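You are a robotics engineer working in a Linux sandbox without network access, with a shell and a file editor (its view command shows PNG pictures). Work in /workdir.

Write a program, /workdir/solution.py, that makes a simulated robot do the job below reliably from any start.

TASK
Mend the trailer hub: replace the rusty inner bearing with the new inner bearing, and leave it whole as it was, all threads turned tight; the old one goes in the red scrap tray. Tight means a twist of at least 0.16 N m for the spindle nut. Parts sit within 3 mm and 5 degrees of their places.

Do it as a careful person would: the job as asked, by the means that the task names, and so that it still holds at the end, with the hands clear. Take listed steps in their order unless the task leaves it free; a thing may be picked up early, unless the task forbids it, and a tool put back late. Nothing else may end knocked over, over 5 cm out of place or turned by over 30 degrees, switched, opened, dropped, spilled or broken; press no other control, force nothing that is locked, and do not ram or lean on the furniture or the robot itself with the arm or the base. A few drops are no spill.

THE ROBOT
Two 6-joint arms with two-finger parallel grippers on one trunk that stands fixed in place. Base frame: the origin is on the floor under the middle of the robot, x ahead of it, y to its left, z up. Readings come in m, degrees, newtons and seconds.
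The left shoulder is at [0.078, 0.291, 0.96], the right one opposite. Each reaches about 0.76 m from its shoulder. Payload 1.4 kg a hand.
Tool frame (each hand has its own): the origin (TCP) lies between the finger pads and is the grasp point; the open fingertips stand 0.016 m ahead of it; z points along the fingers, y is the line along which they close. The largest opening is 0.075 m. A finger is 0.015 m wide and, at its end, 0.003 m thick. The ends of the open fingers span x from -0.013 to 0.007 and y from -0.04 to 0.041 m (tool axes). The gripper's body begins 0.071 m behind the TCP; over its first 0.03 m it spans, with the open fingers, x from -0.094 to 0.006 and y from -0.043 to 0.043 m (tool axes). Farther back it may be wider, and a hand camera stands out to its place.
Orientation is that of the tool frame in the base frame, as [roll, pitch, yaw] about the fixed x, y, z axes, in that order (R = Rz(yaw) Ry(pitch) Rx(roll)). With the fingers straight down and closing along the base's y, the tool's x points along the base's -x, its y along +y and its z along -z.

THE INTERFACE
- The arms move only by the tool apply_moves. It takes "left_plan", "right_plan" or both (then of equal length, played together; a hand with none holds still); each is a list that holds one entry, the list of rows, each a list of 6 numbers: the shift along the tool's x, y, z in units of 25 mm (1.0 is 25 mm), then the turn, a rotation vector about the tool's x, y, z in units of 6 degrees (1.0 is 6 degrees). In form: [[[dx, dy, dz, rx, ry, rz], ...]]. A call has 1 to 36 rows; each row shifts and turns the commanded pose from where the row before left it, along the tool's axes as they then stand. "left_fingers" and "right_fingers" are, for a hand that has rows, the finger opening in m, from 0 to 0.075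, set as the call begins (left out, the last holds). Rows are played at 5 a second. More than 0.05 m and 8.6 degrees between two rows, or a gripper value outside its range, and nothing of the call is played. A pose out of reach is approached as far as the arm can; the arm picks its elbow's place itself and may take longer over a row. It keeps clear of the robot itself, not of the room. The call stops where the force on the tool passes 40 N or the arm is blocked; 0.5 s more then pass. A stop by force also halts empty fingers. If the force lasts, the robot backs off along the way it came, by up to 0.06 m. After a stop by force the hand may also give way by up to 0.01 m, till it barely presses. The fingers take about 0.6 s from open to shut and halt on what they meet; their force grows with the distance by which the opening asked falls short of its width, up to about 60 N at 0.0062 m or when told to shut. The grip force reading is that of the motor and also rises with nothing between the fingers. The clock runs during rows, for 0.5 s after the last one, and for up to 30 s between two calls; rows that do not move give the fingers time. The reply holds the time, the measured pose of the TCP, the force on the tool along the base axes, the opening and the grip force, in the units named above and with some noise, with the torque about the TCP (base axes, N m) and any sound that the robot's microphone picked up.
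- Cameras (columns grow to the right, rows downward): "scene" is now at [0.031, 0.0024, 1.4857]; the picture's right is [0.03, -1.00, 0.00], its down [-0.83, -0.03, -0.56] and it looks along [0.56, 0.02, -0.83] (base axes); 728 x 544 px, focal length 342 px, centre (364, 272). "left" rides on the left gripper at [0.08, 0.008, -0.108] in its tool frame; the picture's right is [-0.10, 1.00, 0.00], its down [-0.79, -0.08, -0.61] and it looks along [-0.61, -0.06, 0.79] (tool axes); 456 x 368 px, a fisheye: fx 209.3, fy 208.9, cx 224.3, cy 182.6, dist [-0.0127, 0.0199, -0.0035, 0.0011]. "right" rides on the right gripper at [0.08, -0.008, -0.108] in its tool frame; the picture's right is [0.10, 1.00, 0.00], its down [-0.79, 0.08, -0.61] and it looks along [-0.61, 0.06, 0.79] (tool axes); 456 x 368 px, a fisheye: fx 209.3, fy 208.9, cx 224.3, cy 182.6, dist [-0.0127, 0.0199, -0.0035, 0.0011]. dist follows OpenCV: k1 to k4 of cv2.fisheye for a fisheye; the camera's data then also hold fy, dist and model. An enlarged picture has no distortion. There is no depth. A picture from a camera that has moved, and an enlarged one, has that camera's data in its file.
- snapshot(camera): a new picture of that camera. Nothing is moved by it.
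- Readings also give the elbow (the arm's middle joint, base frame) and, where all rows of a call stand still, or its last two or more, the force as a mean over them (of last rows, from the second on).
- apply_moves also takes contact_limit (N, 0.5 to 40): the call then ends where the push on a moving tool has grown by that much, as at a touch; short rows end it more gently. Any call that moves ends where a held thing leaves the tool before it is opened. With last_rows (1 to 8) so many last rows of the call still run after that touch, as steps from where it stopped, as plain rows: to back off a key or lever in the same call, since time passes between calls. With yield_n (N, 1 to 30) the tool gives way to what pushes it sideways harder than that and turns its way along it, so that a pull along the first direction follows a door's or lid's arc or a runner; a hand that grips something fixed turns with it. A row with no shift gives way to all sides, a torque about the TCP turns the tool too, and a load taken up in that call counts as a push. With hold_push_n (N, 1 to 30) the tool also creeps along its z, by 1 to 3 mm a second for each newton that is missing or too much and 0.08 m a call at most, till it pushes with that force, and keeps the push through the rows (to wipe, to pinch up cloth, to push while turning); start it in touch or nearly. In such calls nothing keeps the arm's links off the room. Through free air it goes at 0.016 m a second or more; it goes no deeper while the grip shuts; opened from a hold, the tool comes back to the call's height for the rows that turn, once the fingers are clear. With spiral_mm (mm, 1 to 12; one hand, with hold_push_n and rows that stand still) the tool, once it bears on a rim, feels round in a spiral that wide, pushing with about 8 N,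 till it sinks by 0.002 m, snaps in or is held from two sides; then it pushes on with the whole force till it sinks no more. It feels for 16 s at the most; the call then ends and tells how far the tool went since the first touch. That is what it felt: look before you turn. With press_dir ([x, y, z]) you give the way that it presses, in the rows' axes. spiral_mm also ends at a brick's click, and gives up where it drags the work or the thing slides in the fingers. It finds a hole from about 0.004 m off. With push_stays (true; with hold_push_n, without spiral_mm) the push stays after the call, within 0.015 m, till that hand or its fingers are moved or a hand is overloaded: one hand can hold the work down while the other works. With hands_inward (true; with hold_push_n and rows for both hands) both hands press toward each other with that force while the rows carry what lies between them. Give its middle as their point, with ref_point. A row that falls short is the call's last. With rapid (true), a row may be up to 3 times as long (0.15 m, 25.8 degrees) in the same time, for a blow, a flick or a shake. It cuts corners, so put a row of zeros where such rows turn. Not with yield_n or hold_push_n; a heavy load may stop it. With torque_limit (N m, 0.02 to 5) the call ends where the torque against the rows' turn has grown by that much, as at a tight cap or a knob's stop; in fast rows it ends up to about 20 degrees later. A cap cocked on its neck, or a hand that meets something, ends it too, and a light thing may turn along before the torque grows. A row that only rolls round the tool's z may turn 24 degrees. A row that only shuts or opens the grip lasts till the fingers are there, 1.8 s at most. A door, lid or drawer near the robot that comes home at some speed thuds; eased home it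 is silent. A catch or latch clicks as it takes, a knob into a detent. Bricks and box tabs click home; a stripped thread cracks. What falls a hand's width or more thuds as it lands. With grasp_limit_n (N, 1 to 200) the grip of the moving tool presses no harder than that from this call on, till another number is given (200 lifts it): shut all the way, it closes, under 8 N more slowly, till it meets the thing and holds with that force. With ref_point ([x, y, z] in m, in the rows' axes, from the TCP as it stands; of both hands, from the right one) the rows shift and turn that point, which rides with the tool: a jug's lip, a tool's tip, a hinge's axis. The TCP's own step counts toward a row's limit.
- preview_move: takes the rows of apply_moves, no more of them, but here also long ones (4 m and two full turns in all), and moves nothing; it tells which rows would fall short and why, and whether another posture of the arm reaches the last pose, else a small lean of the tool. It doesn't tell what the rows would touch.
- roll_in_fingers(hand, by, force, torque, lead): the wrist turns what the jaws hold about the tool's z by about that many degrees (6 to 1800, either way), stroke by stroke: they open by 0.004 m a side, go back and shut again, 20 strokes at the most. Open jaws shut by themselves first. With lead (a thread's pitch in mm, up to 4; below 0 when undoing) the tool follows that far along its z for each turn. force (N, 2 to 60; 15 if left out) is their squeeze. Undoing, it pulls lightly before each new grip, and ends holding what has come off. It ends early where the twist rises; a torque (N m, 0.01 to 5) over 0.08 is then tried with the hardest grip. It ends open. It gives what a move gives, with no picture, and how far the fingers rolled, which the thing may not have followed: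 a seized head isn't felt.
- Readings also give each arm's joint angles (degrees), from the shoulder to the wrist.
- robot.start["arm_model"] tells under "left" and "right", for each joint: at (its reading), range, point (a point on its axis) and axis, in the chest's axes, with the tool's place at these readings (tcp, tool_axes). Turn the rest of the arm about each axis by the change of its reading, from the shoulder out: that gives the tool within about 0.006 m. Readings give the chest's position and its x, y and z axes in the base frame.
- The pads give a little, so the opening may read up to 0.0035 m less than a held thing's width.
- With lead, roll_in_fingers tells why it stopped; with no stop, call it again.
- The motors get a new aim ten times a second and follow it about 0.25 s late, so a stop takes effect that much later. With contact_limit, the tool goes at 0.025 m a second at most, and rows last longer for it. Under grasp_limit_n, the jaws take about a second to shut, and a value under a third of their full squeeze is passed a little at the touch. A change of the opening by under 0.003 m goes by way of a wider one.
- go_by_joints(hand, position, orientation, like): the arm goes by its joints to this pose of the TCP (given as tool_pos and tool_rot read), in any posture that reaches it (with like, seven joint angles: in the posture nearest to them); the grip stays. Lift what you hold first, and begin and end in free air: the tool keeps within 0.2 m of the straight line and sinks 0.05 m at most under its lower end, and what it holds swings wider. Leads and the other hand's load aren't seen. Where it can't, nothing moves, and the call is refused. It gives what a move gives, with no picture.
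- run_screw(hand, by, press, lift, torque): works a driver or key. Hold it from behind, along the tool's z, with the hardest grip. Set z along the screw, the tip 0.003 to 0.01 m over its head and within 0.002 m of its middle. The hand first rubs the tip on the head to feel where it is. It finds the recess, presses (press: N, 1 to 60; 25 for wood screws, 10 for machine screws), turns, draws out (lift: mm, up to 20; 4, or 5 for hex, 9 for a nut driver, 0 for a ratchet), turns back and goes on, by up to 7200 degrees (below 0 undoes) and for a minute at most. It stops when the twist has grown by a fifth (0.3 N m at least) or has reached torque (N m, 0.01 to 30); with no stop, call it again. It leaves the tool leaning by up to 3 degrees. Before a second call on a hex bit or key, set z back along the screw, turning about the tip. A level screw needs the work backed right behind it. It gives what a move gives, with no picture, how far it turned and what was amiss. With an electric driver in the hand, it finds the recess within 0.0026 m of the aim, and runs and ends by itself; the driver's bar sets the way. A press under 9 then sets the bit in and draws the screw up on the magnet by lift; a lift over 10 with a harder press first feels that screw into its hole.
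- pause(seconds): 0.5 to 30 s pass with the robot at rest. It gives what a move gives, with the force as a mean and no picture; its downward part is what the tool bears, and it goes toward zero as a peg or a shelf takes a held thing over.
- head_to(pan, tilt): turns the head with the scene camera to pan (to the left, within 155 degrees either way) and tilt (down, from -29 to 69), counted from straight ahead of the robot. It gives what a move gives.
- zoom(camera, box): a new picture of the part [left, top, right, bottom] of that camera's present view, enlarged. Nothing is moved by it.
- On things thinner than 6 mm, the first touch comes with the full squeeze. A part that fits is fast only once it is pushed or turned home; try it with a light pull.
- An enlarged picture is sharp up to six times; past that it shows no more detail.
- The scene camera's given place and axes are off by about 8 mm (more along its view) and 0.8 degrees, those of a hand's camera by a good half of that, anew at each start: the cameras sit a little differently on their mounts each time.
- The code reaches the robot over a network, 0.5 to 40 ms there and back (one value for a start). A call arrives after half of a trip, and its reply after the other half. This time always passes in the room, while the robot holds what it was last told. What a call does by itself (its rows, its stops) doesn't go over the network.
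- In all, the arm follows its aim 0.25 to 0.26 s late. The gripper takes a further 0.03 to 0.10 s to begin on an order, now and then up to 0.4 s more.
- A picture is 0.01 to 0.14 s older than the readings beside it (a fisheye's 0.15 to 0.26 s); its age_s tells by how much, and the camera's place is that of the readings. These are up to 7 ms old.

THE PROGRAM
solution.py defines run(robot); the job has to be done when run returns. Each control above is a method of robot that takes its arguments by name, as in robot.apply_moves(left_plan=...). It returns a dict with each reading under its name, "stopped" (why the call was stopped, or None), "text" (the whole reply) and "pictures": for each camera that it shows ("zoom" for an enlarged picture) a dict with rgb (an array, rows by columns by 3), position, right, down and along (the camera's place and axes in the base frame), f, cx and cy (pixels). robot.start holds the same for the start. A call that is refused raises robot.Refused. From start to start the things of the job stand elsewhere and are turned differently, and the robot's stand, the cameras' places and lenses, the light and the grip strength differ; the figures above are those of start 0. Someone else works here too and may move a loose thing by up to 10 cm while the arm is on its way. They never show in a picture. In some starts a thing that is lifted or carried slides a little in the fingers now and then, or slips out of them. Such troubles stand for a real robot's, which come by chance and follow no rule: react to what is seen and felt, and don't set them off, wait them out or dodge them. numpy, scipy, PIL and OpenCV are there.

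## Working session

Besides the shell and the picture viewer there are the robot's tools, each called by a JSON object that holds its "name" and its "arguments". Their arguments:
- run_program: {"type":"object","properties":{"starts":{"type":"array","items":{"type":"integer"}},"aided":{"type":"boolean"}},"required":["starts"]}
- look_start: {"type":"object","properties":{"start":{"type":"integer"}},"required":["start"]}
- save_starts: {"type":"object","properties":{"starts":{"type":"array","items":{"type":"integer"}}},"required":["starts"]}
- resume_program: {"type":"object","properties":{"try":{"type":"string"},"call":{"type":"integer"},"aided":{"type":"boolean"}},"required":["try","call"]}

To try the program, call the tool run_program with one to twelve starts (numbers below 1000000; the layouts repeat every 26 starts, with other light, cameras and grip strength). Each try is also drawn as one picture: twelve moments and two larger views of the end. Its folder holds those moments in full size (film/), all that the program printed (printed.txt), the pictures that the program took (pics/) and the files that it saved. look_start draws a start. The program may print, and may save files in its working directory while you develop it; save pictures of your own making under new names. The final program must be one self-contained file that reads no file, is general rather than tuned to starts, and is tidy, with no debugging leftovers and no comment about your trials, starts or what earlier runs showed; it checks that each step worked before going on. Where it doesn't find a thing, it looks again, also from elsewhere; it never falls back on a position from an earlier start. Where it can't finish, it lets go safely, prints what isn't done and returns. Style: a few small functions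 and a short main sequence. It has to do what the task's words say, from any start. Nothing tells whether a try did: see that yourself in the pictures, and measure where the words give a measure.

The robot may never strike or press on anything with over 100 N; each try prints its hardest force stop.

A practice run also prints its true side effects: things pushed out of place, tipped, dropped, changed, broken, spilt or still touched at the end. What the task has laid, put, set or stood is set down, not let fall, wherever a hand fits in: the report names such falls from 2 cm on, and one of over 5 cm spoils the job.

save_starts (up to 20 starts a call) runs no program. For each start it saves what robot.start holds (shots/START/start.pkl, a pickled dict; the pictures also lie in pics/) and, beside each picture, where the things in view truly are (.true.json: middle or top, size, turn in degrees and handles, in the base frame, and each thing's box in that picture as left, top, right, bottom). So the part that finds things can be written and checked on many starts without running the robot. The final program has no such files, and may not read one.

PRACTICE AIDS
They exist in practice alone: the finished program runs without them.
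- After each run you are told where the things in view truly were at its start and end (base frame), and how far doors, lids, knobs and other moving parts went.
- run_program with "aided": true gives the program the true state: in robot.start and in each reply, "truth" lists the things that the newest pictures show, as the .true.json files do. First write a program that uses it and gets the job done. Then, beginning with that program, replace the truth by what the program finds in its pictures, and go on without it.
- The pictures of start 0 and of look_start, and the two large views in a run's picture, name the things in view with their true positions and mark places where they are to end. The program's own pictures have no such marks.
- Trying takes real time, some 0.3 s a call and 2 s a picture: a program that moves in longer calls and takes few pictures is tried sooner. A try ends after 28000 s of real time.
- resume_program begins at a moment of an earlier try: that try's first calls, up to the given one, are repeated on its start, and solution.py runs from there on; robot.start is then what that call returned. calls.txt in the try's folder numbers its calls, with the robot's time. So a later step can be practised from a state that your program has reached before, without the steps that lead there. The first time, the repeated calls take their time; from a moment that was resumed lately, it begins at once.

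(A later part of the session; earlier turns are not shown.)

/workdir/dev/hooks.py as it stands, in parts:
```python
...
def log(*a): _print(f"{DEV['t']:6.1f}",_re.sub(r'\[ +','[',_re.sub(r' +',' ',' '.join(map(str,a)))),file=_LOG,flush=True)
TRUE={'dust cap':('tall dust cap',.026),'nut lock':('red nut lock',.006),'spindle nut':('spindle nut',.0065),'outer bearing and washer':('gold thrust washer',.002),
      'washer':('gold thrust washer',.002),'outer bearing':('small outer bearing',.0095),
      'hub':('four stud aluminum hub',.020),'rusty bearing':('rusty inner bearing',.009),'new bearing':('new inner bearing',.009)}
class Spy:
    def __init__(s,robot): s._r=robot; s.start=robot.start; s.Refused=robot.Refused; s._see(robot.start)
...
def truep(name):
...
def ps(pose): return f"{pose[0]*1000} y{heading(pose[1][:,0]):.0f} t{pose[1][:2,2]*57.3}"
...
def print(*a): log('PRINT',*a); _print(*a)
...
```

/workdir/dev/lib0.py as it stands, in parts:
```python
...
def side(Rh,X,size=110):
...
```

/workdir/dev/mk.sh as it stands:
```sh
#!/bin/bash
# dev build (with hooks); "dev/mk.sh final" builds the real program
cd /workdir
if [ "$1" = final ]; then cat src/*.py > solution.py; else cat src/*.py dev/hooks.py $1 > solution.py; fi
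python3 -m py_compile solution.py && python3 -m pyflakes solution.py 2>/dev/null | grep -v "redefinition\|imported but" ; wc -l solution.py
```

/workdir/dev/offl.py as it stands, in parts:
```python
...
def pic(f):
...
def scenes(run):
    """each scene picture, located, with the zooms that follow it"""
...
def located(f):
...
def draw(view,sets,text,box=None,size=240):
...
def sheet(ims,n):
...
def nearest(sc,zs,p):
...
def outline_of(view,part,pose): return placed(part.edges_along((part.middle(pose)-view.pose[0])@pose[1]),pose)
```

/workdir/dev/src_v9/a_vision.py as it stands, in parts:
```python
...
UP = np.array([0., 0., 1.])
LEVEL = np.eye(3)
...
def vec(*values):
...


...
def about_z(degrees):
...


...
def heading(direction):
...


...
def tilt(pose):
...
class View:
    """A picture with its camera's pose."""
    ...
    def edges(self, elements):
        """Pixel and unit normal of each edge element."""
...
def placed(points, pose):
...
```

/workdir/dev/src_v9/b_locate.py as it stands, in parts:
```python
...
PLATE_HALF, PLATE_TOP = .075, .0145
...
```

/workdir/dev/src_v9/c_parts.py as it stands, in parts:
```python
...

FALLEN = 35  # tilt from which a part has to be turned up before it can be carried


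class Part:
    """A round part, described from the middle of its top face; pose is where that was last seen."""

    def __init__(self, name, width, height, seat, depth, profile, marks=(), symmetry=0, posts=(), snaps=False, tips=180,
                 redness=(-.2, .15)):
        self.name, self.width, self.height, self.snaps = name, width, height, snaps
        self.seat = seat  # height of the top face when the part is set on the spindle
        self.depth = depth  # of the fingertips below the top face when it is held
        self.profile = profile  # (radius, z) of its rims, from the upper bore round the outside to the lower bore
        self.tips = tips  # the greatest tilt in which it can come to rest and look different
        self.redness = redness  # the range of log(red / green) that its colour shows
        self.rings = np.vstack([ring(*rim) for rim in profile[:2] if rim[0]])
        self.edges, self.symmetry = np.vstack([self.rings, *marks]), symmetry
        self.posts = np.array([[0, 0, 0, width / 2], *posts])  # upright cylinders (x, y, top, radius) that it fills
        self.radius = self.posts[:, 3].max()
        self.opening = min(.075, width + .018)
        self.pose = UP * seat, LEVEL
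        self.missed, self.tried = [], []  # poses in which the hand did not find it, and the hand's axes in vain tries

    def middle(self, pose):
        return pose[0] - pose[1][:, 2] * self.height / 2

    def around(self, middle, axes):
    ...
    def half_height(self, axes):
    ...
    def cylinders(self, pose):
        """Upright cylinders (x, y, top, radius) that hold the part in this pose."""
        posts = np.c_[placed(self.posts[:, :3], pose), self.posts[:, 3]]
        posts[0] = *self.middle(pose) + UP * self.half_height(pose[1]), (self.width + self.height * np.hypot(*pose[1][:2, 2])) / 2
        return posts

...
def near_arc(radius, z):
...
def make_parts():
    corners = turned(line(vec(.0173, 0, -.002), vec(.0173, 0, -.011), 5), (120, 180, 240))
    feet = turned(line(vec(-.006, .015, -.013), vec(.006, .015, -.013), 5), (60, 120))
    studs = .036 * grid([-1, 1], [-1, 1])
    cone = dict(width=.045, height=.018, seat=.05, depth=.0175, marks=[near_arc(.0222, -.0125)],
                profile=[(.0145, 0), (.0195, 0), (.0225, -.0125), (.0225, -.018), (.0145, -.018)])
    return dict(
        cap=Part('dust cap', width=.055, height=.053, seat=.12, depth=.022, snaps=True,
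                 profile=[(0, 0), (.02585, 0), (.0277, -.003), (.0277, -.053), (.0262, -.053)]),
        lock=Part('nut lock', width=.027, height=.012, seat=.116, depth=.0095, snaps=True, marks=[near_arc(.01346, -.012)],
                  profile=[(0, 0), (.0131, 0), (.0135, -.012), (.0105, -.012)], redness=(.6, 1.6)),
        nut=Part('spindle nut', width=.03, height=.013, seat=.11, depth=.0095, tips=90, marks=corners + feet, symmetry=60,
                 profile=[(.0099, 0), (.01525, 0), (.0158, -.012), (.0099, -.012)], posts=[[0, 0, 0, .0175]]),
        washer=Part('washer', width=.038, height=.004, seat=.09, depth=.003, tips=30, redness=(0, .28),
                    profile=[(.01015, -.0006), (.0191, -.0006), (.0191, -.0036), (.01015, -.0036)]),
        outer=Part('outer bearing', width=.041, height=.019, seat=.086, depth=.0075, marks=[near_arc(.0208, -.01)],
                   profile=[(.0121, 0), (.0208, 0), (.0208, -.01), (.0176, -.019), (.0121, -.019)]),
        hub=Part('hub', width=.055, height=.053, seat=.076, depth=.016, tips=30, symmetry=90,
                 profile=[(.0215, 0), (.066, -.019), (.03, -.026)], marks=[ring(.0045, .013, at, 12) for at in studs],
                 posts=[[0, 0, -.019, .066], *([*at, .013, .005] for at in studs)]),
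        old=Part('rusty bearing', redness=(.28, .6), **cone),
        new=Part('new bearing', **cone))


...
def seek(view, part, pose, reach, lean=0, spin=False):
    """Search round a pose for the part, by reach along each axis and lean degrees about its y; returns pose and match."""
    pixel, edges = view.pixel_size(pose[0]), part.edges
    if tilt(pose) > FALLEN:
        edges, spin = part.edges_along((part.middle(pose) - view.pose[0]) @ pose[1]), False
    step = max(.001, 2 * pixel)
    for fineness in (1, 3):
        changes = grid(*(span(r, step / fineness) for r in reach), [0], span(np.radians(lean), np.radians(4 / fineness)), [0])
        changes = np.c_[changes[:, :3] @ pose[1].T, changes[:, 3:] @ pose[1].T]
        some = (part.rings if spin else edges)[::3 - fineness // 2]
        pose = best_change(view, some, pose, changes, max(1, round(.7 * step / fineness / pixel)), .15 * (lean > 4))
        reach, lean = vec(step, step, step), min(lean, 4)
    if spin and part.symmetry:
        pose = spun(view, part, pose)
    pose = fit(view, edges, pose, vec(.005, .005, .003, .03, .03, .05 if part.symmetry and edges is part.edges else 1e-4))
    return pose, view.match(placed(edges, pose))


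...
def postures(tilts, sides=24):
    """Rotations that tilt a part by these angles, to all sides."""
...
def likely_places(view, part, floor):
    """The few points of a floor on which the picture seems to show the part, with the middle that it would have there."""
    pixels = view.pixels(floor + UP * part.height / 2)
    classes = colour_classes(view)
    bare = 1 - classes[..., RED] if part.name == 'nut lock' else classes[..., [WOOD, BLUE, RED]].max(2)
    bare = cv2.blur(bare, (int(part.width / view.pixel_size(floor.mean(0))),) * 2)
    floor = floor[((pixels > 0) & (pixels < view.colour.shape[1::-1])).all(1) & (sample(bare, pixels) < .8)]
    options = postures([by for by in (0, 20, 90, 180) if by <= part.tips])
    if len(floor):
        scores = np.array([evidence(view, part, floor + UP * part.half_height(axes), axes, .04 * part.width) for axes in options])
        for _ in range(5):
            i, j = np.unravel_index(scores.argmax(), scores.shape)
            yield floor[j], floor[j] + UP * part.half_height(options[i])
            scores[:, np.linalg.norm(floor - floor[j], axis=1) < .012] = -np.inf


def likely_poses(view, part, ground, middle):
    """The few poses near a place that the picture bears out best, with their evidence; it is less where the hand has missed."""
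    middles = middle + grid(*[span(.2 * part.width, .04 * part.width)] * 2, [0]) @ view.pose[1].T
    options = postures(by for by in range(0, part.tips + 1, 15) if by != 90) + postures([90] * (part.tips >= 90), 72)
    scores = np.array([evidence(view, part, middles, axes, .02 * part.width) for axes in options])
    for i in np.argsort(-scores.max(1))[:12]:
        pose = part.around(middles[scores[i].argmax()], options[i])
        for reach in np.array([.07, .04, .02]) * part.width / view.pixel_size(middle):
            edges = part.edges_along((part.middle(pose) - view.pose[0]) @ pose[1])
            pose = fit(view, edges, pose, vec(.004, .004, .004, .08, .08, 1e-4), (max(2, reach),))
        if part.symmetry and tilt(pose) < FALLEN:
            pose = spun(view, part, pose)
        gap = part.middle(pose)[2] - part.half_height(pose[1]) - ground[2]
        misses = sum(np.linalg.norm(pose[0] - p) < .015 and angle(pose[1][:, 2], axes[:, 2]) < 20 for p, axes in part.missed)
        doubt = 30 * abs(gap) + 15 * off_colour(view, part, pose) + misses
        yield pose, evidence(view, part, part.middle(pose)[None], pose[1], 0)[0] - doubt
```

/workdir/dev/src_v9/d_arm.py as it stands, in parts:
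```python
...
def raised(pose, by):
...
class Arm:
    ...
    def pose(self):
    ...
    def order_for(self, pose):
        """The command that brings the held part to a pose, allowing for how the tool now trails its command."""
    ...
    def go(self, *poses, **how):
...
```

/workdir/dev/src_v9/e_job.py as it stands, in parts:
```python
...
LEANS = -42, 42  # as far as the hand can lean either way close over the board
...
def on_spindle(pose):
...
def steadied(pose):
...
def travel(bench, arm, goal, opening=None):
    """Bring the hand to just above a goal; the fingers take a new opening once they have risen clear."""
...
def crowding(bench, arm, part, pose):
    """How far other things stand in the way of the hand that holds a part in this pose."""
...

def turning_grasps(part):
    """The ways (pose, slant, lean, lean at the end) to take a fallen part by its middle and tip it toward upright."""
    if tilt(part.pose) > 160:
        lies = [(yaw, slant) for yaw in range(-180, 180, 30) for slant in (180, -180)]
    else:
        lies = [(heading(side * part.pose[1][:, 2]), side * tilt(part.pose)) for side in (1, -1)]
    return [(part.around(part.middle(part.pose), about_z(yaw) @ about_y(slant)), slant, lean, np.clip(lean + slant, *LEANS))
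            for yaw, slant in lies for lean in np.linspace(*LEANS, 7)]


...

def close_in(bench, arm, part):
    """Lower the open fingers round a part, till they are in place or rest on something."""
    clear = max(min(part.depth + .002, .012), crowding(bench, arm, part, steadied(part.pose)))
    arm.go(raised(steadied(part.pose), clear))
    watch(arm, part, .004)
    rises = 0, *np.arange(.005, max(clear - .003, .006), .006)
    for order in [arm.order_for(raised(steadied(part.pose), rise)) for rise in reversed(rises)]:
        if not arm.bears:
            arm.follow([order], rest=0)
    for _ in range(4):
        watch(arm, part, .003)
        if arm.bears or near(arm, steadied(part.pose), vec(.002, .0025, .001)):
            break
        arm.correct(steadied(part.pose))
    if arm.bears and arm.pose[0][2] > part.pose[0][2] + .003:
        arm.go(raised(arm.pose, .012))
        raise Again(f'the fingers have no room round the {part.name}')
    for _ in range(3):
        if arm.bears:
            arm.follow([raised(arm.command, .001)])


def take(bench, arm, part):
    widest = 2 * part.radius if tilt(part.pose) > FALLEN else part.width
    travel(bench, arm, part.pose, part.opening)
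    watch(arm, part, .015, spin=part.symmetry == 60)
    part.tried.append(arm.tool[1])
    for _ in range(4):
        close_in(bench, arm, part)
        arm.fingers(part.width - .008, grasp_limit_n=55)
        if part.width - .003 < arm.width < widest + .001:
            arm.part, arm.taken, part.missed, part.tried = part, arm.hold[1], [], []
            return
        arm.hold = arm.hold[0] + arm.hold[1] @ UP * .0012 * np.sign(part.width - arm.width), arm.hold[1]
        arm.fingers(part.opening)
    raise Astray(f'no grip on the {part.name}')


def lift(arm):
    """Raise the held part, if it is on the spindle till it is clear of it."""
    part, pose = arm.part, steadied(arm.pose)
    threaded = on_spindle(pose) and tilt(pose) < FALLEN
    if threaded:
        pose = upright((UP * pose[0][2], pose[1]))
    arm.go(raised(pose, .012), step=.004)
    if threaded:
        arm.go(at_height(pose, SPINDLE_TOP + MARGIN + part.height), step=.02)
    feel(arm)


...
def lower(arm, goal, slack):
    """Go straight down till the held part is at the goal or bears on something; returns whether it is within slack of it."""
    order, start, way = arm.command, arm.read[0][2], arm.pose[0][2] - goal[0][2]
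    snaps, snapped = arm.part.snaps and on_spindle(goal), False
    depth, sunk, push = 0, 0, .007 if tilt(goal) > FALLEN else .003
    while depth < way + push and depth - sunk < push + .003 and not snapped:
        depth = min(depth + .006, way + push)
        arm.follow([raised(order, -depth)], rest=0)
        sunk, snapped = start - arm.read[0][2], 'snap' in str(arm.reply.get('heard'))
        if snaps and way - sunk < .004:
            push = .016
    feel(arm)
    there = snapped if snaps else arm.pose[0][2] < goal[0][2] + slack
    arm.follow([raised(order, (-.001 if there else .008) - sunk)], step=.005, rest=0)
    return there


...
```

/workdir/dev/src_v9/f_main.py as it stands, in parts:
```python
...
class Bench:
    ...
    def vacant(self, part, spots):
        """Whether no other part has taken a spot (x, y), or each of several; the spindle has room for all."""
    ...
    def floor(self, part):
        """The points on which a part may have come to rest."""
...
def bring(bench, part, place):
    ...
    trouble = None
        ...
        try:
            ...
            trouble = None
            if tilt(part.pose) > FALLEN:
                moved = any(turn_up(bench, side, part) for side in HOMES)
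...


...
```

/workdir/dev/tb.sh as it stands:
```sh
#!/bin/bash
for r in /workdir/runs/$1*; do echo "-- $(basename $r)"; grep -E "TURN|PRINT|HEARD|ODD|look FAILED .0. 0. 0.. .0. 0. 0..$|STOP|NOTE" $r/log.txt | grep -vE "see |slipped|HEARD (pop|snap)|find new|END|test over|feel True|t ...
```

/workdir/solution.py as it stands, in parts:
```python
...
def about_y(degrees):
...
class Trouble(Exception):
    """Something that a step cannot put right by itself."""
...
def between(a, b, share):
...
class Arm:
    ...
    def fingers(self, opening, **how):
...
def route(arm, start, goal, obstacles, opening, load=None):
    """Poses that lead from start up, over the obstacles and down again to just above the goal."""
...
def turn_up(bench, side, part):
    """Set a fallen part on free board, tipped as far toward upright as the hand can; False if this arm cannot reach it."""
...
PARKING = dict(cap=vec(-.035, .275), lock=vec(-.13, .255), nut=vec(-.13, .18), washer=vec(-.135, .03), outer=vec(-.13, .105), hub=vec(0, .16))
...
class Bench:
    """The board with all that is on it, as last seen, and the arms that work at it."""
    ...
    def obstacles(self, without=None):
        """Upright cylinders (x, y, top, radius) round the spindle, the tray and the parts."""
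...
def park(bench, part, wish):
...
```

View /tmp/m.png

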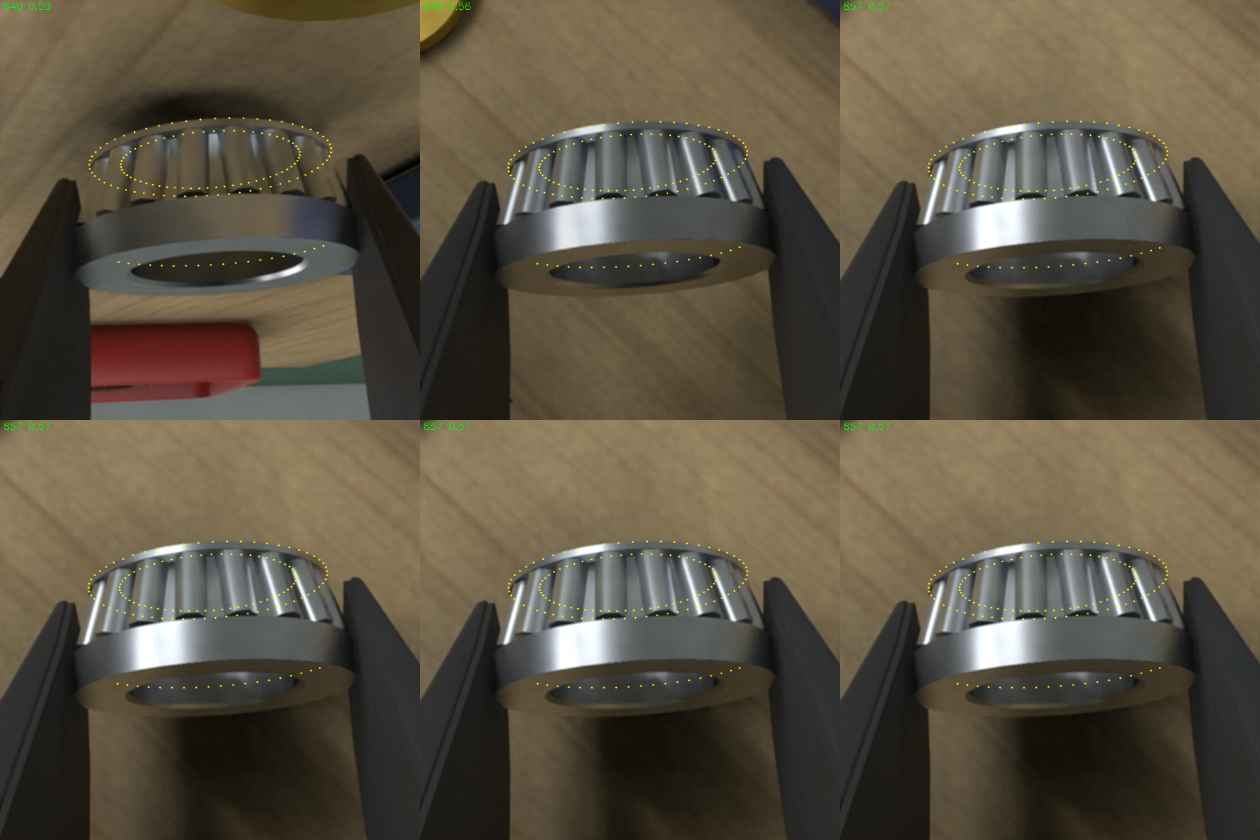

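```bash
cd /workdir; python3 - <<'EOF'
def edit(p,*pairs):
    s=open(p).read()
    for a,b in pairs:
        assert s.count(a)==1,a
        s=s.replace(a,b)
    open(p,'w').write(s)
edit('src/c_parts.py',
("FALLEN = 35  # tilt from which a part has to be turned up before it can be carried\n\n\n",""),
("""marks=(), symmetry=0, posts=(), snaps=False, tips=180,
                 redness=(-.2, .15)):""","""marks=(), symmetry=0, posts=(), snaps=False,
                 tilts=(0, 20, 90, 180), redness=(-.2, .15)):"""),
("        self.tips = tips  # the greatest tilt in which it can come to rest and look different\n",
 "        self.tilts, self.lies = tilts, tilts[:3][-1]  # about how it may come to rest, and how when on its side\n"),
("        self.radius = self.posts[:, 3].max()\n",
 "        self.radius, self.proud = self.posts[:, 3].max(), self.posts[:, 2].max() + depth + .002  # proud: a lift that frees it\n"),
("    def middle(self, pose):\n","""    def fallen(self, pose):
        \"\"\"Whether it has to be turned up before it can be carried.\"\"\"
        return self.lies >= 90 and tilt(pose) > 35

    def middle(self, pose):
"""),
("""        posts = np.c_[placed(self.posts[:, :3], pose), self.posts[:, 3]]
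        posts[0] = *self.middle(pose) + UP * self.half_height(pose[1]), (self.width + self.height * np.hypot(*pose[1][:2, 2])) / 2
""","""        slope = np.hypot(*pose[1][:2, 2])
        posts = np.c_[placed(self.posts[:, :3], pose) + self.posts[:, 3:] * slope * UP, self.posts[:, 3]]
        posts[0] = *self.middle(pose) + UP * self.half_height(pose[1]), (self.width + self.height * slope) / 2
"""),
("depth=.0175, marks=[near_arc(.0222, -.0125)],","depth=.0175, tilts=(0, 20, 105, 180), marks=[near_arc(.0222, -.0125)],"),
("tips=90, marks=corners + feet, symmetry=60,\n                 profile=[(.0099, 0), (.01525, 0), (.0158, -.012), (.0099, -.012)], posts","tilts=(0, 20, 90), marks=corners + feet,\n                 profile=[(.0099, 0), (.01525, 0), (.0158, -.012), (.0099, -.012)], symmetry=60, posts"),
("depth=.003, tips=30,","depth=.003, tilts=(0, 20),"),
("depth=.016, tips=30,","depth=.016, tilts=(0, 20, 50),"),
("    if tilt(pose) > FALLEN:\n        edges, spin","    if part.fallen(pose):\n        edges, spin"),
("    if tilt(pose) > FALLEN:\n        return view","    if part.fallen(pose):\n        return view"),
("postures([by for by in (0, 20, 90, 180) if by <= part.tips])","postures(part.tilts)"),
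("postures(by for by in range(0, part.tips + 1, 15) if by != 90) + postures([90] * (part.tips >= 90), 72)",
 "postures(by for by in range(0, max(part.tilts) + 11, 15) if by != part.lies) + postures([part.lies], 72)"),
("if part.symmetry and tilt(pose) < FALLEN:","if part.symmetry and not part.fallen(pose):"))
edit('src/e_job.py',
('''def turning_grasps(part):''','''def last_lean(part, slant, lean):
    """The hand's lean that tips a part farthest toward upright or, if it would fall back from there, lays it on its side."""
    last = np.clip(lean + slant, *LEANS)
    return lean + slant - np.sign(slant) * part.lies if 65 < abs(lean + slant - last) < part.lies else last


def turning_grasps(part):'''),
("slant, lean, np.clip(lean + slant, *LEANS))","slant, lean, last_lean(part, slant, lean))"),
('''def close_in(bench, arm, part):
    """Lower the open fingers round a part, till they are in place or rest on something."""
    clear = max(min(part.depth + .002, .012), crowding(bench, arm, part, steadied(part.pose)))
    arm.go(raised(steadied(part.pose), clear))
''','''def short_of(part, by):
    """The part's pose, drawn back the way that the hand comes: along its axis, or upward if it has fallen over."""
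    position, axes = steadied(part.pose)
    return position + by * (UP if part.fallen(part.pose) else axes[:, 2]), axes


def close_in(bench, arm, part):
    """Lower the open fingers round a part, till they are in place or rest on something."""
    clear = max(part.proud if tilt(part.pose) > 8 else min(part.proud, .012), crowding(bench, arm, part, steadied(part.pose)))
    arm.go(short_of(part, clear))
'''),
("arm.order_for(raised(steadied(part.pose), rise))","arm.order_for(short_of(part, rise))"),
("if tilt(part.pose) > FALLEN else part.width\n    travel(bench, arm, part.pose, part.opening)","if part.fallen(part.pose) else part.width\n    travel(bench, arm, short_of(part, part.proud), part.opening)"),
("on_spindle(pose) and tilt(pose) < FALLEN","on_spindle(pose) and not part.fallen(pose)"),
(".007 if tilt(goal) > FALLEN else .003",".007 if arm.part.fallen(goal) else .003"))
edit('src/f_main.py',("if tilt(part.pose) > FALLEN:","if part.fallen(part.pose):"))
EOF
grep -n "FALLEN\|tips" src/*.py dev/hooks.py | grep -v fingertips | cut -c1-120; sed -n 1,8p src/c_parts.py
cat > /tmp/h1.py <<'EOF'
exec(open('/workdir/dev/offl.py').read())
P=make_parts(); hub=P['hub']
class B(Bench):
    def __init__(s): s.parts=P; s.tray=vec(-.105,-.29,.004); s.unknown=[]
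b=B()
for n,p in dict(cap=(-.037,.272,.053),lock=(-.131,.25,.012),nut=(-.127,.176,.013),washer=(-.134,.034,.004),outer=(-.131,.104,.019),old=(-.1,-.29,.022)).items(): P[n].pose=(vec(*p),LEVEL)
S=scenes('051_start217'); ims=[]
for f,zs in S[3:12:1][:8]:
    sc=located(f); t=time.time()
    c=[(v,list(likely_places(v,hub,b.floor(hub)))) for v in [View(pic(z),sc.pose) for z in zs[1:3]]]
    best=[]
    for v,pl in c:
        for g,m in pl:
            z=nearest(sc,zs,m); best+=[(e,p,z) for p,e in likely_poses(z,hub,g,m)]
    best.sort(key=lambda x:-x[0]); e,p,z=best[0]
    print(f[-14:],round(e,2),hub.middle(p)*1000,'tilt %.0f dir %.0f spin %.0f'%(tilt(p),heading(p[1][:,2]),heading(p[1][:,0])),'next',[round(x[0],1) for x in best if np.linalg.norm(x[1][0]-p[0])>.015][:1],round(time.time()-t,1))
    ims.append(draw(z,[(placed(hub.edges,p),(0,255,255))],'%.1f'%e,size=300))
sheet(ims,4)
EOF
python3 /tmp/h1.py
```

```text
src/d_arm.py:177:        tips = np.array([CORNER + vec(0, side * (self.width / 2 + .0019), 0) for side in (-1, 1)])
src/d_arm.py:178:        rays = np.array([self.fingertip_ray(tip) for tip in tips])
src/d_arm.py:181:            sights = tips - self.eye[0] - change[:3]
src/e_job.py:128:    """The hand's lean that tips a part farthest toward upright or, if it would fall back from there, l


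# ---------------------------------------------------------------- the parts

class Part:
    """A round part, described from the middle of its top face; pose is where that was last seen."""

    def __init__(self, name, width, height, seat, depth, profile, marks=(), symmetry=0, posts=(), snaps=False,
/630_scene.png 3.02 [ 85.  -91.8  41.9] tilt 50 dir -0 spin -49 next [np.float64(2.4)] 23.6
/650_scene.png 2.99 [ 87.  -98.4  40.5] tilt 51 dir 0 spin -7 next [np.float64(2.6)] 22.0
/670_scene.png 2.68 [ 85.7 -82.2  39.8] tilt 49 dir -0 spin -51 next [np.float64(2.2)] 21.9
/748_scene.png 3.15 [ 85.4 -92.1  41.3] tilt 50 dir -0 spin -48 next [np.float64(1.6)] 25.6
/768_scene.png 3.11 [ 87.2 -96.3  40.4] tilt 51 dir 0 spin -7 next [np.float64(2.7)] 23.9
/788_scene.png 2.73 [ 84.5 -90.1  41.1] tilt 49 dir -0 spin -14 next [np.float64(2.2)] 26.2
/840_scene.png 3.51 [ 84.3 -90.6  42.7] tilt 50 dir -0 spin -47 next [np.float64(1.4)] 19.6
/860_scene.png 3.42 [ 87.7 -94.1  39.7] tilt 51 dir 0 spin -47 next [np.float64(2.8)] 15.6
```

View /tmp/m.png

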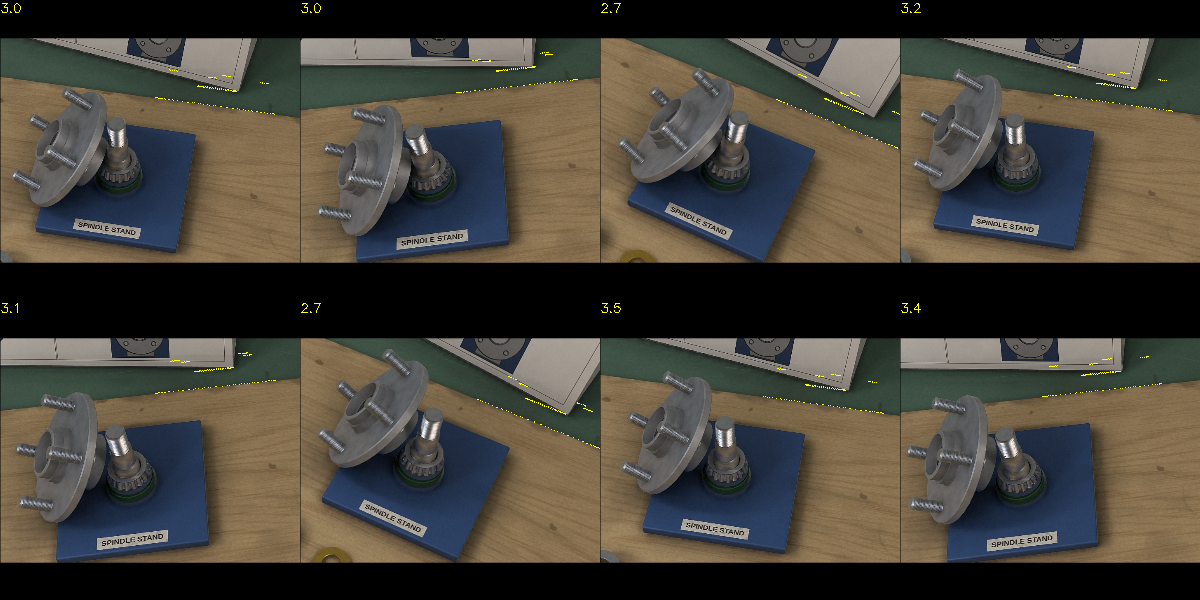

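```bash
cd /workdir; cat > /tmp/h2.py <<'EOF'
exec(open('/workdir/dev/offl.py').read())
P=make_parts(); hub=P['hub']
S=scenes('051_start217')
for th in (-.025,-.027,-.029,-.031):
    hub.profile=[(.0215,0),(.066,-.019),(.066,th),(.03,th)]; out=[]
    for f,zs in S[3:6]:
        sc=located(f); m=vec(0,.058,.055); z=nearest(sc,zs,m)
        p,e=max(likely_poses(z,hub,vec(0,.058,PLATE_TOP),m),key=itemgetter(1)); out.append('%.2f %s t%.0f'%(e,hub.middle(p)*1000,tilt(p)))
    print(th,out)
EOF
python3 /tmp/h2.py
```

```text
-0.025 ['0.40 [-7.5 51.4 61.5] t52', '-0.00 [-9.3 50.7 63.8] t52', '2.20 [-3.6 51.2 56.9] t53']
-0.027 ['0.53 [-4.9 52.2 58.1] t52', '0.46 [-6.9 51.4 60.7] t52', '2.41 [-3.4 51.3 56.6] t53']
-0.029 ['0.16 [-6.3 51.7 60.1] t52', '0.05 [-6.9 51.4 60.9] t52', '2.18 [-3.6 51.2 56.9] t53']
-0.031 ['0.12 [-6.7 51.5 60.7] t52', '-0.05 [-7.5 51.1 61.9] t52', '2.25 [-3.5 51.3 56.8] t53']
```

```bash
cd /workdir; cat > /tmp/h2.py <<'EOF'
exec(open('/workdir/dev/offl.py').read())
P=make_parts(); hub=P['hub']
S=scenes('051_start217'); ims=[]
hub.profile=[(.0215,0),(.066,-.019),(.066,-.027),(.03,-.027)]
for f,zs in S[3:6]:
    sc=located(f); m=vec(0,.058,.055); z=nearest(sc,zs,m)
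    p,e=max(likely_poses(z,hub,vec(0,.058,PLATE_TOP),m),key=itemgetter(1))
    ims.append(draw(z,[(outline_of(z,hub,p),(0,255,255)),(placed(hub.edges[120:],p),(0,0,255))],'%.1f'%e,box=(m,.09),size=440))
sheet(ims,3)
EOF
python3 /tmp/h2.py
```

```text
(no output)
```

View /tmp/m.png

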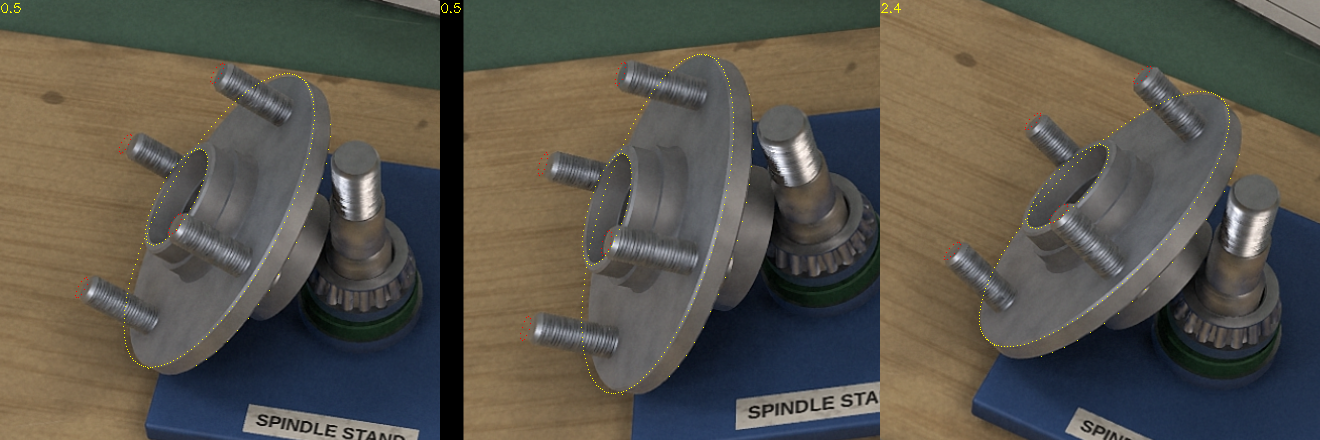

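```bash
cd /workdir; sed -i 's/profile=\[(.0215, 0), (.066, -.019), (.03, -.026)\], marks=\[ring(.0045, .013, at, 12) for at in studs\],/profile=[(.0215, 0), (.066, -.019), (.066, -.027), (.03, -.027)], marks=[ring(.0045, .013, at, 12) for at in studs],/' src/c_parts.py; grep -c "(.066, -.027)" src/c_parts.py
cat > /tmp/h1.py <<'EOF'
exec(open('/workdir/dev/offl.py').read())
from multiprocessing import Pool
P=make_parts(); hub=P['hub']
class B(Bench):
    def __init__(s): s.parts=P; s.tray=vec(-.105,-.29,.004); s.unknown=[]
b=B()
for n,p in dict(cap=(-.037,.272,.053),lock=(-.131,.25,.012),nut=(-.127,.176,.013),washer=(-.134,.034,.004),outer=(-.131,.104,.019),old=(-.1,-.29,.022)).items(): P[n].pose=(vec(*p),LEVEL)
def one(a):
    cv2.setNumThreads(1)
    f,zs=a; sc=located(f); best=[]
    for v in [View(pic(z),sc.pose) for z in zs[:3]]:
        for g,m in likely_places(v,hub,b.floor(hub)):
            z=nearest(sc,zs,m); best+=[(e,p) for p,e in likely_poses(z,hub,g,m) if b.vacant(hub,p[0][:2])]
    best.sort(key=lambda x:-x[0]); e,p=best[0]
    return (f[14:27],f[-14:-10],round(e,2),hub.middle(p)*1000,'tilt %.0f dir %.0f spin %.0f'%(tilt(p),heading(p[1][:,2]),heading(p[1][:,0])),'next',[(round(float(x[0]),1),round(tilt(x[1]))) for x in best if np.linalg.norm(x[1][0]-p[0])>.02][:1])
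jobs=scenes('051_start217')[3:9]+[scenes(r)[1] for r in ('051_start212','051_start228','046_start152','050_start101')]
with Pool(2) as p:
    for r in p.map(one,jobs): print(*r)
EOF
time python3 /tmp/h1.py; grep -h "find hub" runs/051_start212/log.txt runs/051_start228/log.txt runs/046_start152/log.txt runs/050_start101/log.txt | cut -c1-120
```

```text
1
051_start217/ /630 1.03 [-1.9 52.9 54.4] tilt 52 dir 93 spin 87 next [(-1.0, 51)]
051_start217/ /650 0.57 [-5.7 51.8 59.2] tilt 52 dir 92 spin 84 next [(-1.1, 50)]
051_start217/ /670 1.22 [-4.5 51.5 57.6] tilt 53 dir 92 spin 84 next [(-0.9, 49)]
051_start217/ /748 0.04 [13.2 56.  56.4] tilt 60 dir 90 spin 110 next [(-0.6, 59)]
051_start217/ /768 0.12 [13.4 56.3 56.6] tilt 60 dir 90 spin 133 next [(-0.3, 45)]
051_start217/ /788 0.03 [12.9 55.8 56.6] tilt 60 dir 90 spin 129 next [(-1.0, 50)]
051_start212/ /356 6.25 [ -3.1 118.5  29.5] tilt 1 dir 172 spin -10 next [(-1.1, 50)]
051_start228/ /348 5.98 [ -3.9 153.3  29.3] tilt 1 dir 172 spin 0 next [(-1.0, 30)]
046_start152/ /488 6.13 [-16.  144.1  29. ] tilt 1 dir 174 spin 2 next [(-1.1, 10)]
050_start101/ /372 6.01 [-18.3 110.2  28.1] tilt 1 dir 174 spin 0 next [(-0.7, 50)]
 308.7 NOTE find hub [-3.5 118.5 56.1] y-10 t[0. 0.] true (array([0., 119., 53.]), -100.0, 0)
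 335.3 NOTE find hub [29.8 168.9 56.4] y-11 t[0. 0.] true (array([33., 169., 53.]), -100.0, 0)
 305.3 NOTE find hub [-4.3 153.3 55.7] y2 t[0. 0.] true (array([0., 154., 53.]), -89.0, 0)
 405.1 NOTE find hub [-16.4 144.1 55.5] y2 t[0. 0.] true (array([-13., 145., 53.]), -89.0, 0)
 316.3 NOTE find hub [-18.6 110.2 54.6] y0 t[0. 0.] true (array([-16., 110., 53.]), -90.0, 0)
 428.0 NOTE find hub [63. 172.6 55.6] y0 t[0. 0.] true (array([66., 173., 53.]), -90.0, 0)
real	3m34.007s
user	5m27.302s
sys	0m22.928s
```

```bash
cd /workdir; cat > dev/tumble4_tail.py <<'EOF'
import random
RND=random.Random(); ARMED=[False]; FINDS=[0]
def drop(arm,tag):
    part=arm.part; w=arm.width; ARMED[0]=False; log('NOTE inject',tag,part.name,ps(arm.pose))
    arm.part=None; arm.fingers(min(.075,w+.012)); arm.part=part
    arm.fingers(w-.008)
    log('NOTE still held')
_travel=travel
def travel(bench,arm,goal,opening=None):
    if arm.part and arm.part.name=='hub' and ARMED[0]:
        poses = route(arm, arm.pose, goal, bench.obstacles(arm.part), arm.width, arm.part)
        pts=[between(a,b,s) for a,b in zip(poses,poses[1:]) for s in (0,.25,.5,.75)]
        ok=[i for i,p in enumerate(pts) if .03<np.linalg.norm(p[0][:2])<.075]
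        if ok:
            i=RND.choice(ok); arm.go(*poses[:i//4+1],pts[i],step=.045); drop(arm,'hub')
    _travel(bench,arm,goal,opening)
_find2=Bench.find
def find(s,part):
    FINDS[0]+=1
    if FINDS[0]>5: raise Trouble('too many finds')
    _find2(s,part)
Bench.find=find
_steps=steps
def steps(bench):
    P=bench.parts
    def invert():
        n=P['new']; n.pose=(n.pose[0]-UP*n.height, about_y(180)); n.lies=96
        with suppress(Trouble): turn_up(bench,'left',n)
        n.lies=105; FINDS[0]=0
        with suppress(Trouble): park(bench,n,vec(0,-.16))
        log('NOTE END new',truep(n.name))
    def armed(f,*a):
        ARMED[0]=True; FINDS[0]=0; f(bench,P['hub'],*a); log('NOTE END hub',truep('hub'))
    for name,step in _steps(bench):
        if name=='take off the hub': break
        yield name,step
        if name.startswith('find'): yield 'invert',invert
        FINDS[0]=0
    yield 'out',partial(armed,park,PARKING['hub'])
    yield 'in',partial(armed,mount)
    yield 'clear',bench.clear
EOF
dev/mk.sh dev/tumble4_tail.py; rm -rf dev/src_v10; cp -r src dev/src_v10
```

```text
1514 solution.py
```

{"name": "run_program", "arguments": {"starts": [243,250], "aided": true}}

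```text
start 243: the program ran to its end; ended at 776 s after 791 calls; force stops 0; side effects: none; picture: runs/053_start243/film.png
truly, at the start (base frame, m): new inner bearing middle [0.552, -0.034, 0.758], turned 123.0 degrees; four stud aluminum hub middle [0.49, 0.115, 0.805], turned -90.0 degrees; tall dust cap middle [0.49, 0.115, 0.843], turned -90.0 degrees; scrap top [0.385, -0.175, 0.753], turned -90.0 degrees; red scrap tray middle [0.385, -0.175, 0.761], turned -90.0 degrees; hub job board middle [0.455, 0.115, 0.748], turned -90.0 degrees; spindle stand middle [0.49, 0.115, 0.805], turned -90.0 degrees
truly, at the end (base frame, m): new inner bearing middle [0.493, -0.044, 0.758], turned 98.0 degrees; four stud aluminum hub middle [0.49, 0.114, 0.805], turned -89.0 degrees; small outer bearing middle [0.359, 0.217, 0.758], turned -41.0 degrees; gold thrust washer middle [0.356, 0.147, 0.751], turned -94.0 degrees; spindle nut middle [0.361, 0.291, 0.755], turned 0.0 degrees; red nut lock middle [0.358, 0.366, 0.755], turned -51.0 degrees; tall dust cap middle [0.455, 0.388, 0.776], turned -53.0 degrees; scrap top [0.385, -0.175, 0.753], turned -90.0 degrees; red scrap tray middle [0.385, -0.175, 0.761], turned -90.0 degrees
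the new bearing is not where it should be
the outer bearing slipped from the fingers
the hub slipped from the fingers
the hub slipped from the fingers

start 250: the program ran to its end; ended at 893 s after 1450 calls; force stops 0; side effects: none; picture: runs/053_start250/film.png
truly, at the start (base frame, m): new inner bearing middle [0.498, -0.132, 0.758], turned -96.0 degrees; four stud aluminum hub middle [0.44, 0.065, 0.805], turned -90.0 degrees; tall dust cap middle [0.44, 0.065, 0.843], turned -90.0 degrees; scrap top [0.382, -0.21, 0.753], turned 12.0 degrees; spindle stand middle [0.44, 0.065, 0.805], turned -90.0 degrees; hub job board middle [0.405, 0.065, 0.748], turned -90.0 degrees; red scrap tray middle [0.382, -0.21, 0.761], turned 12.0 degrees
truly, at the end (base frame, m): green grease seal middle [0.44, 0.066, 0.775], turned -90.0 degrees; new inner bearing middle [0.437, -0.087, 0.758], turned -98.0 degrees; four stud aluminum hub middle [0.285, 0.026, 0.782], turned -114.0 degrees; small outer bearing middle [0.311, 0.169, 0.758], turned -84.0 degrees; gold thrust washer middle [0.304, 0.099, 0.751], turned -93.0 degrees; spindle nut middle [0.313, 0.242, 0.755], turned 60.0 degrees; red nut lock middle [0.308, 0.318, 0.755], turned -50.0 degrees; tall dust cap middle [0.406, 0.34, 0.776], turned -50.0 degrees; rusty inner bearing middle [0.44, 0.066, 0.79], turned -90.0 degrees; scrap top [0.382, -0.21, 0.753], turned 12.0 degrees; red scrap tray middle [0.382, -0.21, 0.761], turned 12.0 degrees
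the new bearing is out of reach
the hub slipped from the fingers
no grip on the hub
the hub is not where it should be
no grip on the hub
the hub is not where it should be
no grip on the hub
Stopped: too many finds. Not done: out, in, clear
```

```bash
cd /workdir; for r in runs/053_*; do echo $r; grep -E "TURN|PRINT|ODD|STOP|NOTE|CARRY (new|hub)" $r/log.txt | grep -vE "see |HEARD (pop|snap)|feel True|torque grew" | sed -E 's/array//g; s/ previews.*call/ #/; s/pick \[[^]]*\]/pick/; s/\.[0-9]([] ,])/\1/g; s/NOTE //; s/[()'"'"']//g' | cut -c1-150 | head -40; done
```

```text
runs/053_start243
   6 find new bearing [59 -149 20] y0 t[0. 0.] true [62., -149., 18.], 123, 0
  32 === TURN left new bearing [59 -149 2] y180 t[0. 0.] tilt 180 pick y180 t[-0. 0.] yY 90 -> [-142 141 22] y-105 t[-14 -55], tilt 96, yY 165 # 46
  37 === TURN left new bearing [59 -149 2] y180 t[-0. 0.] tilt 180 pick y180 t[-0. 0.] yY 90 -> [-142 141 21] y-106 t[-15 -53], tilt 105, yY 164 # 64
  40 PRINT the new bearing is not where it should be
  48 find new bearing [59 -149 20] y0 t[0. 0.] true [62., -149., 18.], 123, 0
  48 === CARRY new bearing [59 -149 20] y-15 t[0. 0.] -> [0. -160. 18.] y-40 t[0. 0.] lean 29 # 100
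  93 END new [0. , -0, 0. ], 98, 0
 359  STOP stopped in row 9 left hand: the held thing left the tool; 
 359 PRINT the outer bearing slipped from the fingers
 364 find outer bearing [-160 59 13] y60 t[0. 0.] true [-160. , 59. , 18], -52, 0
 407 === CARRY hub [0. 0. 76.] y0 t[0. 0.] -> [5. 160. 53.] y0 t[0. 0.] lean 17 # 475
 420 inject hub hub [0 40 175] y-0 t[0 -0]
 421 PRINT the hub slipped from the fingers
 531 find hub [18 74 71] y121 t[2 46. ] true [17., 58., 77.], -58, 53
 531 === CARRY hub [18 74 71] y11 t[2 46. ] -> [5. 160. 53.] y0 t[0. 0.] lean 17 # 581
 606 END hub [0. , 0, 0], -91, 0
 606 === CARRY hub [3 158 53] y-1 t[-0 0] -> [0. 0. 76.] y0 t[0. 0.] lean 17 # 625
 617 inject hub hub [-0. 38 176] y-1 t[0 0. ]
 619 PRINT the hub slipped from the fingers
 695 find hub [-2 75 75] y89 t[-0 45] true [3., 59., 77.], -88, 53
 695 === CARRY hub [-2 75 75] y0 t[-0 45] -> [0. 0. 76.] y0 t[0. 0.] lean 17 # 708
 771 END hub [0. , -0. , 0], -89, 0
runs/053_start250
   7 find new bearing [56. -197 20] y0 t[0. 0.] true [58., -197., 18.], -96, 0
  33 === TURN left new bearing [56. -197 2] y180 t[0. 0.] tilt 180 pick y150 t[-0. 0.] yY 60 -> [-144 142 22] y-119 t[-27 -49], tilt 96, yY 151 # 42
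  61 === TURN left new bearing [75 -220 -5] y150 t[1 0] tilt 179 pick y150 t[1 0] yY 60 -> None # 142
  72 === TURN right new bearing [75 -220 -5] y150 t[1 0] tilt 179 pick y150 t[1 0] yY 60 -> None # 185
  72 PRINT the new bearing is out of reach
  79 find new bearing [54 -199 19] y-120 t[0. 0.] true [56., -199., 18.], -97, 0
  79 === CARRY new bearing [54 -199 19] y-46 t[0. 0.] -> [0. -160. 18.] y-47 t[0. 0.] lean 35 # 221
 129 END new [-0. , -0, 0. ], -98, 0
 388 === CARRY hub [0. 0. 76.] y0 t[0. 0.] -> [5. 160. 53.] y0 t[0. 0.] lean 17 # 523
 400 inject hub hub [-2 35 174] y-0 t[0 -0]
 402 PRINT the hub slipped from the fingers
 559 find hub [-160 -38. 59. ] y-3 t[0. 0.] true [-161., -39., 53.], -114, 180
 559 === CARRY hub [-160 -38. 59. ] y-93 t[0. 0.] -> [5. 160. 53.] y0 t[0. 0.] lean 17 # 651
 632 PRINT no grip on the hub
 639 find hub [-179 -40 52] y175 t[-34 -2. ] true [-161., -39., 53.], -114, 180
 639 === CARRY hub [-179 -40 52] y175 t[-34 -2. ] -> None lean 35 # 795
 677 === CARRY hub [-179 -40 52] y175 t[-34 -2. ] -> None lean 35 # 872
 681 === CARRY hub [-179 -40 52] y175 t[-34 -2. ] -> None lean 35 # 946
 684 === CARRY hub [-179 -40 52] y175 t[-34 -2. ] -> [-145. -80. 53.] y90 t[0. 0.] lean 32 # 1019
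 693 PRINT the hub is not where it should be
 703 find hub [-165 -40. 57] y-0 t[0. 0.] true [-161., -39., 53.], -114, 180
 703 === CARRY hub [-165 -40. 57] y-0 t[0. 0.] -> [5. 160. 53.] y-0 t[0. 0.] lean 17 # 1048
 762 PRINT no grip on the hub
 769 find hub [-178 -40 52] y175 t[-34 -2] true [-161., -39., 53.], -114, 180
 769 === CARRY hub [-178 -40 52] y175 t[-34 -2] -> None lean 35 # 1198
 809 === CARRY hub [-178 -40 52] y175 t[-34 -2] -> None lean 35 # 1293
 813 === CARRY hub [-178 -40 52] y175 t[-34 -2] -> None lean 35 # 1367
 817 === CARRY hub [-178 -40 52] y88 t[-34 -2] -> [-145. -80. 53.] y90 t[0. 0.] lean 17 # 1371
 821 PRINT the hub is not where it should be
 828 find hub [-165 -40. 57] y-0 t[0. 0.] true [-161., -39., 53.], -114, 180
 828 === CARRY hub [-165 -40. 57] y-90 t[0. 0.] -> [5. 160. 53.] y0 t[0. 0.] lean 32 # 1400
 886 PRINT no grip on the hub
 887 PRINT Stopped: too many finds. Not done: out, in, clear
```

```bash
cd /workdir; cat > dev/tumble5_tail.py <<'EOF'
FINDS=[0]; FLIP=[False]
_find2=Bench.find
def find(s,part):
    FINDS[0]+=1
    if FINDS[0]>5: raise Trouble('too many finds')
    _find2(s,part)
Bench.find=find
_tg=turning_grasps
def turning_grasps(part):
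    if FLIP[0]: return [(part.around(part.middle(part.pose),about_z(y)),0,l,-l) for y in range(-180,180,30) for l in (42,-42)]
    return _tg(part)
def steps(bench):
    n=bench.parts['new']
    def invert():
        FINDS[0]=0; FLIP[0]=True
        try: turn_up(bench,'left',n)
        finally: FLIP[0]=False
        park(bench,n,vec(-.13,.1)); log('NOTE END new',truep(n.name))
    yield 'begin',bench.begin
    yield 'p',partial(park,bench,n,vec(-.13,.1))
    yield 'a',invert
    yield 'clear',bench.clear
EOF
dev/mk.sh dev/tumble5_tail.py
```

```text
1495 solution.py
```

{"name": "run_program", "arguments": {"starts": [243,250,260], "aided": true}}

```text
start 243: the program ran to its end; ended at 467 s after 424 calls; force stops 0; side effects: none; picture: runs/054_start243/film.png
truly, at the start (base frame, m): new inner bearing middle [0.552, -0.034, 0.758], turned 123.0 degrees; four stud aluminum hub middle [0.49, 0.115, 0.805], turned -90.0 degrees; tall dust cap middle [0.49, 0.115, 0.843], turned -90.0 degrees; scrap top [0.385, -0.175, 0.753], turned -90.0 degrees; red scrap tray middle [0.385, -0.175, 0.761], turned -90.0 degrees; hub job board middle [0.455, 0.115, 0.748], turned -90.0 degrees; spindle stand middle [0.49, 0.115, 0.805], turned -90.0 degrees
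truly, at the end (base frame, m): new inner bearing middle [0.362, 0.214, 0.758], turned -38.0 degrees; four stud aluminum hub middle [0.49, 0.115, 0.805], turned -90.0 degrees; tall dust cap middle [0.49, 0.115, 0.843], turned -90.0 degrees; scrap top [0.385, -0.175, 0.753], turned -90.0 degrees; red scrap tray middle [0.385, -0.175, 0.761], turned -90.0 degrees
the new bearing is not where it should be

start 250: the program ran to its end; ended at 454 s after 432 calls; force stops 0; side effects: none; picture: runs/054_start250/film.png
truly, at the start (base frame, m): new inner bearing middle [0.498, -0.132, 0.758], turned -96.0 degrees; four stud aluminum hub middle [0.44, 0.065, 0.805], turned -90.0 degrees; tall dust cap middle [0.44, 0.065, 0.843], turned -90.0 degrees; scrap top [0.382, -0.21, 0.753], turned 12.0 degrees; spindle stand middle [0.44, 0.065, 0.805], turned -90.0 degrees; hub job board middle [0.405, 0.065, 0.748], turned -90.0 degrees; red scrap tray middle [0.382, -0.21, 0.761], turned 12.0 degrees
truly, at the end (base frame, m): new inner bearing middle [0.311, 0.167, 0.758], turned -75.0 degrees; four stud aluminum hub middle [0.44, 0.065, 0.805], turned -90.0 degrees; tall dust cap middle [0.44, 0.065, 0.843], turned -90.0 degrees; scrap top [0.382, -0.21, 0.753], turned 12.0 degrees; red scrap tray middle [0.382, -0.21, 0.761], turned 12.0 degrees
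the fingers have no room round the new bearing

start 260: the program ran to its end; ended at 442 s after 384 calls; force stops 0; side effects: none; picture: runs/054_start260/film.png
truly, at the start (base frame, m): new inner bearing middle [0.492, -0.052, 0.758], turned 95.0 degrees; four stud aluminum hub middle [0.54, 0.115, 0.805], turned -90.0 degrees; tall dust cap middle [0.54, 0.115, 0.843], turned -90.0 degrees; scrap top [0.435, -0.175, 0.753], turned -90.0 degrees; red scrap tray middle [0.435, -0.175, 0.761], turned -90.0 degrees; hub job board middle [0.505, 0.115, 0.748], turned -90.0 degrees; spindle stand middle [0.54, 0.115, 0.805], turned -90.0 degrees
truly, at the end (base frame, m): new inner bearing middle [0.41, 0.216, 0.758], turned 102.0 degrees; four stud aluminum hub middle [0.54, 0.115, 0.805], turned -90.0 degrees; tall dust cap middle [0.54, 0.115, 0.843], turned -90.0 degrees; scrap top [0.435, -0.175, 0.753], turned -90.0 degrees; red scrap tray middle [0.435, -0.175, 0.761], turned -90.0 degrees
```

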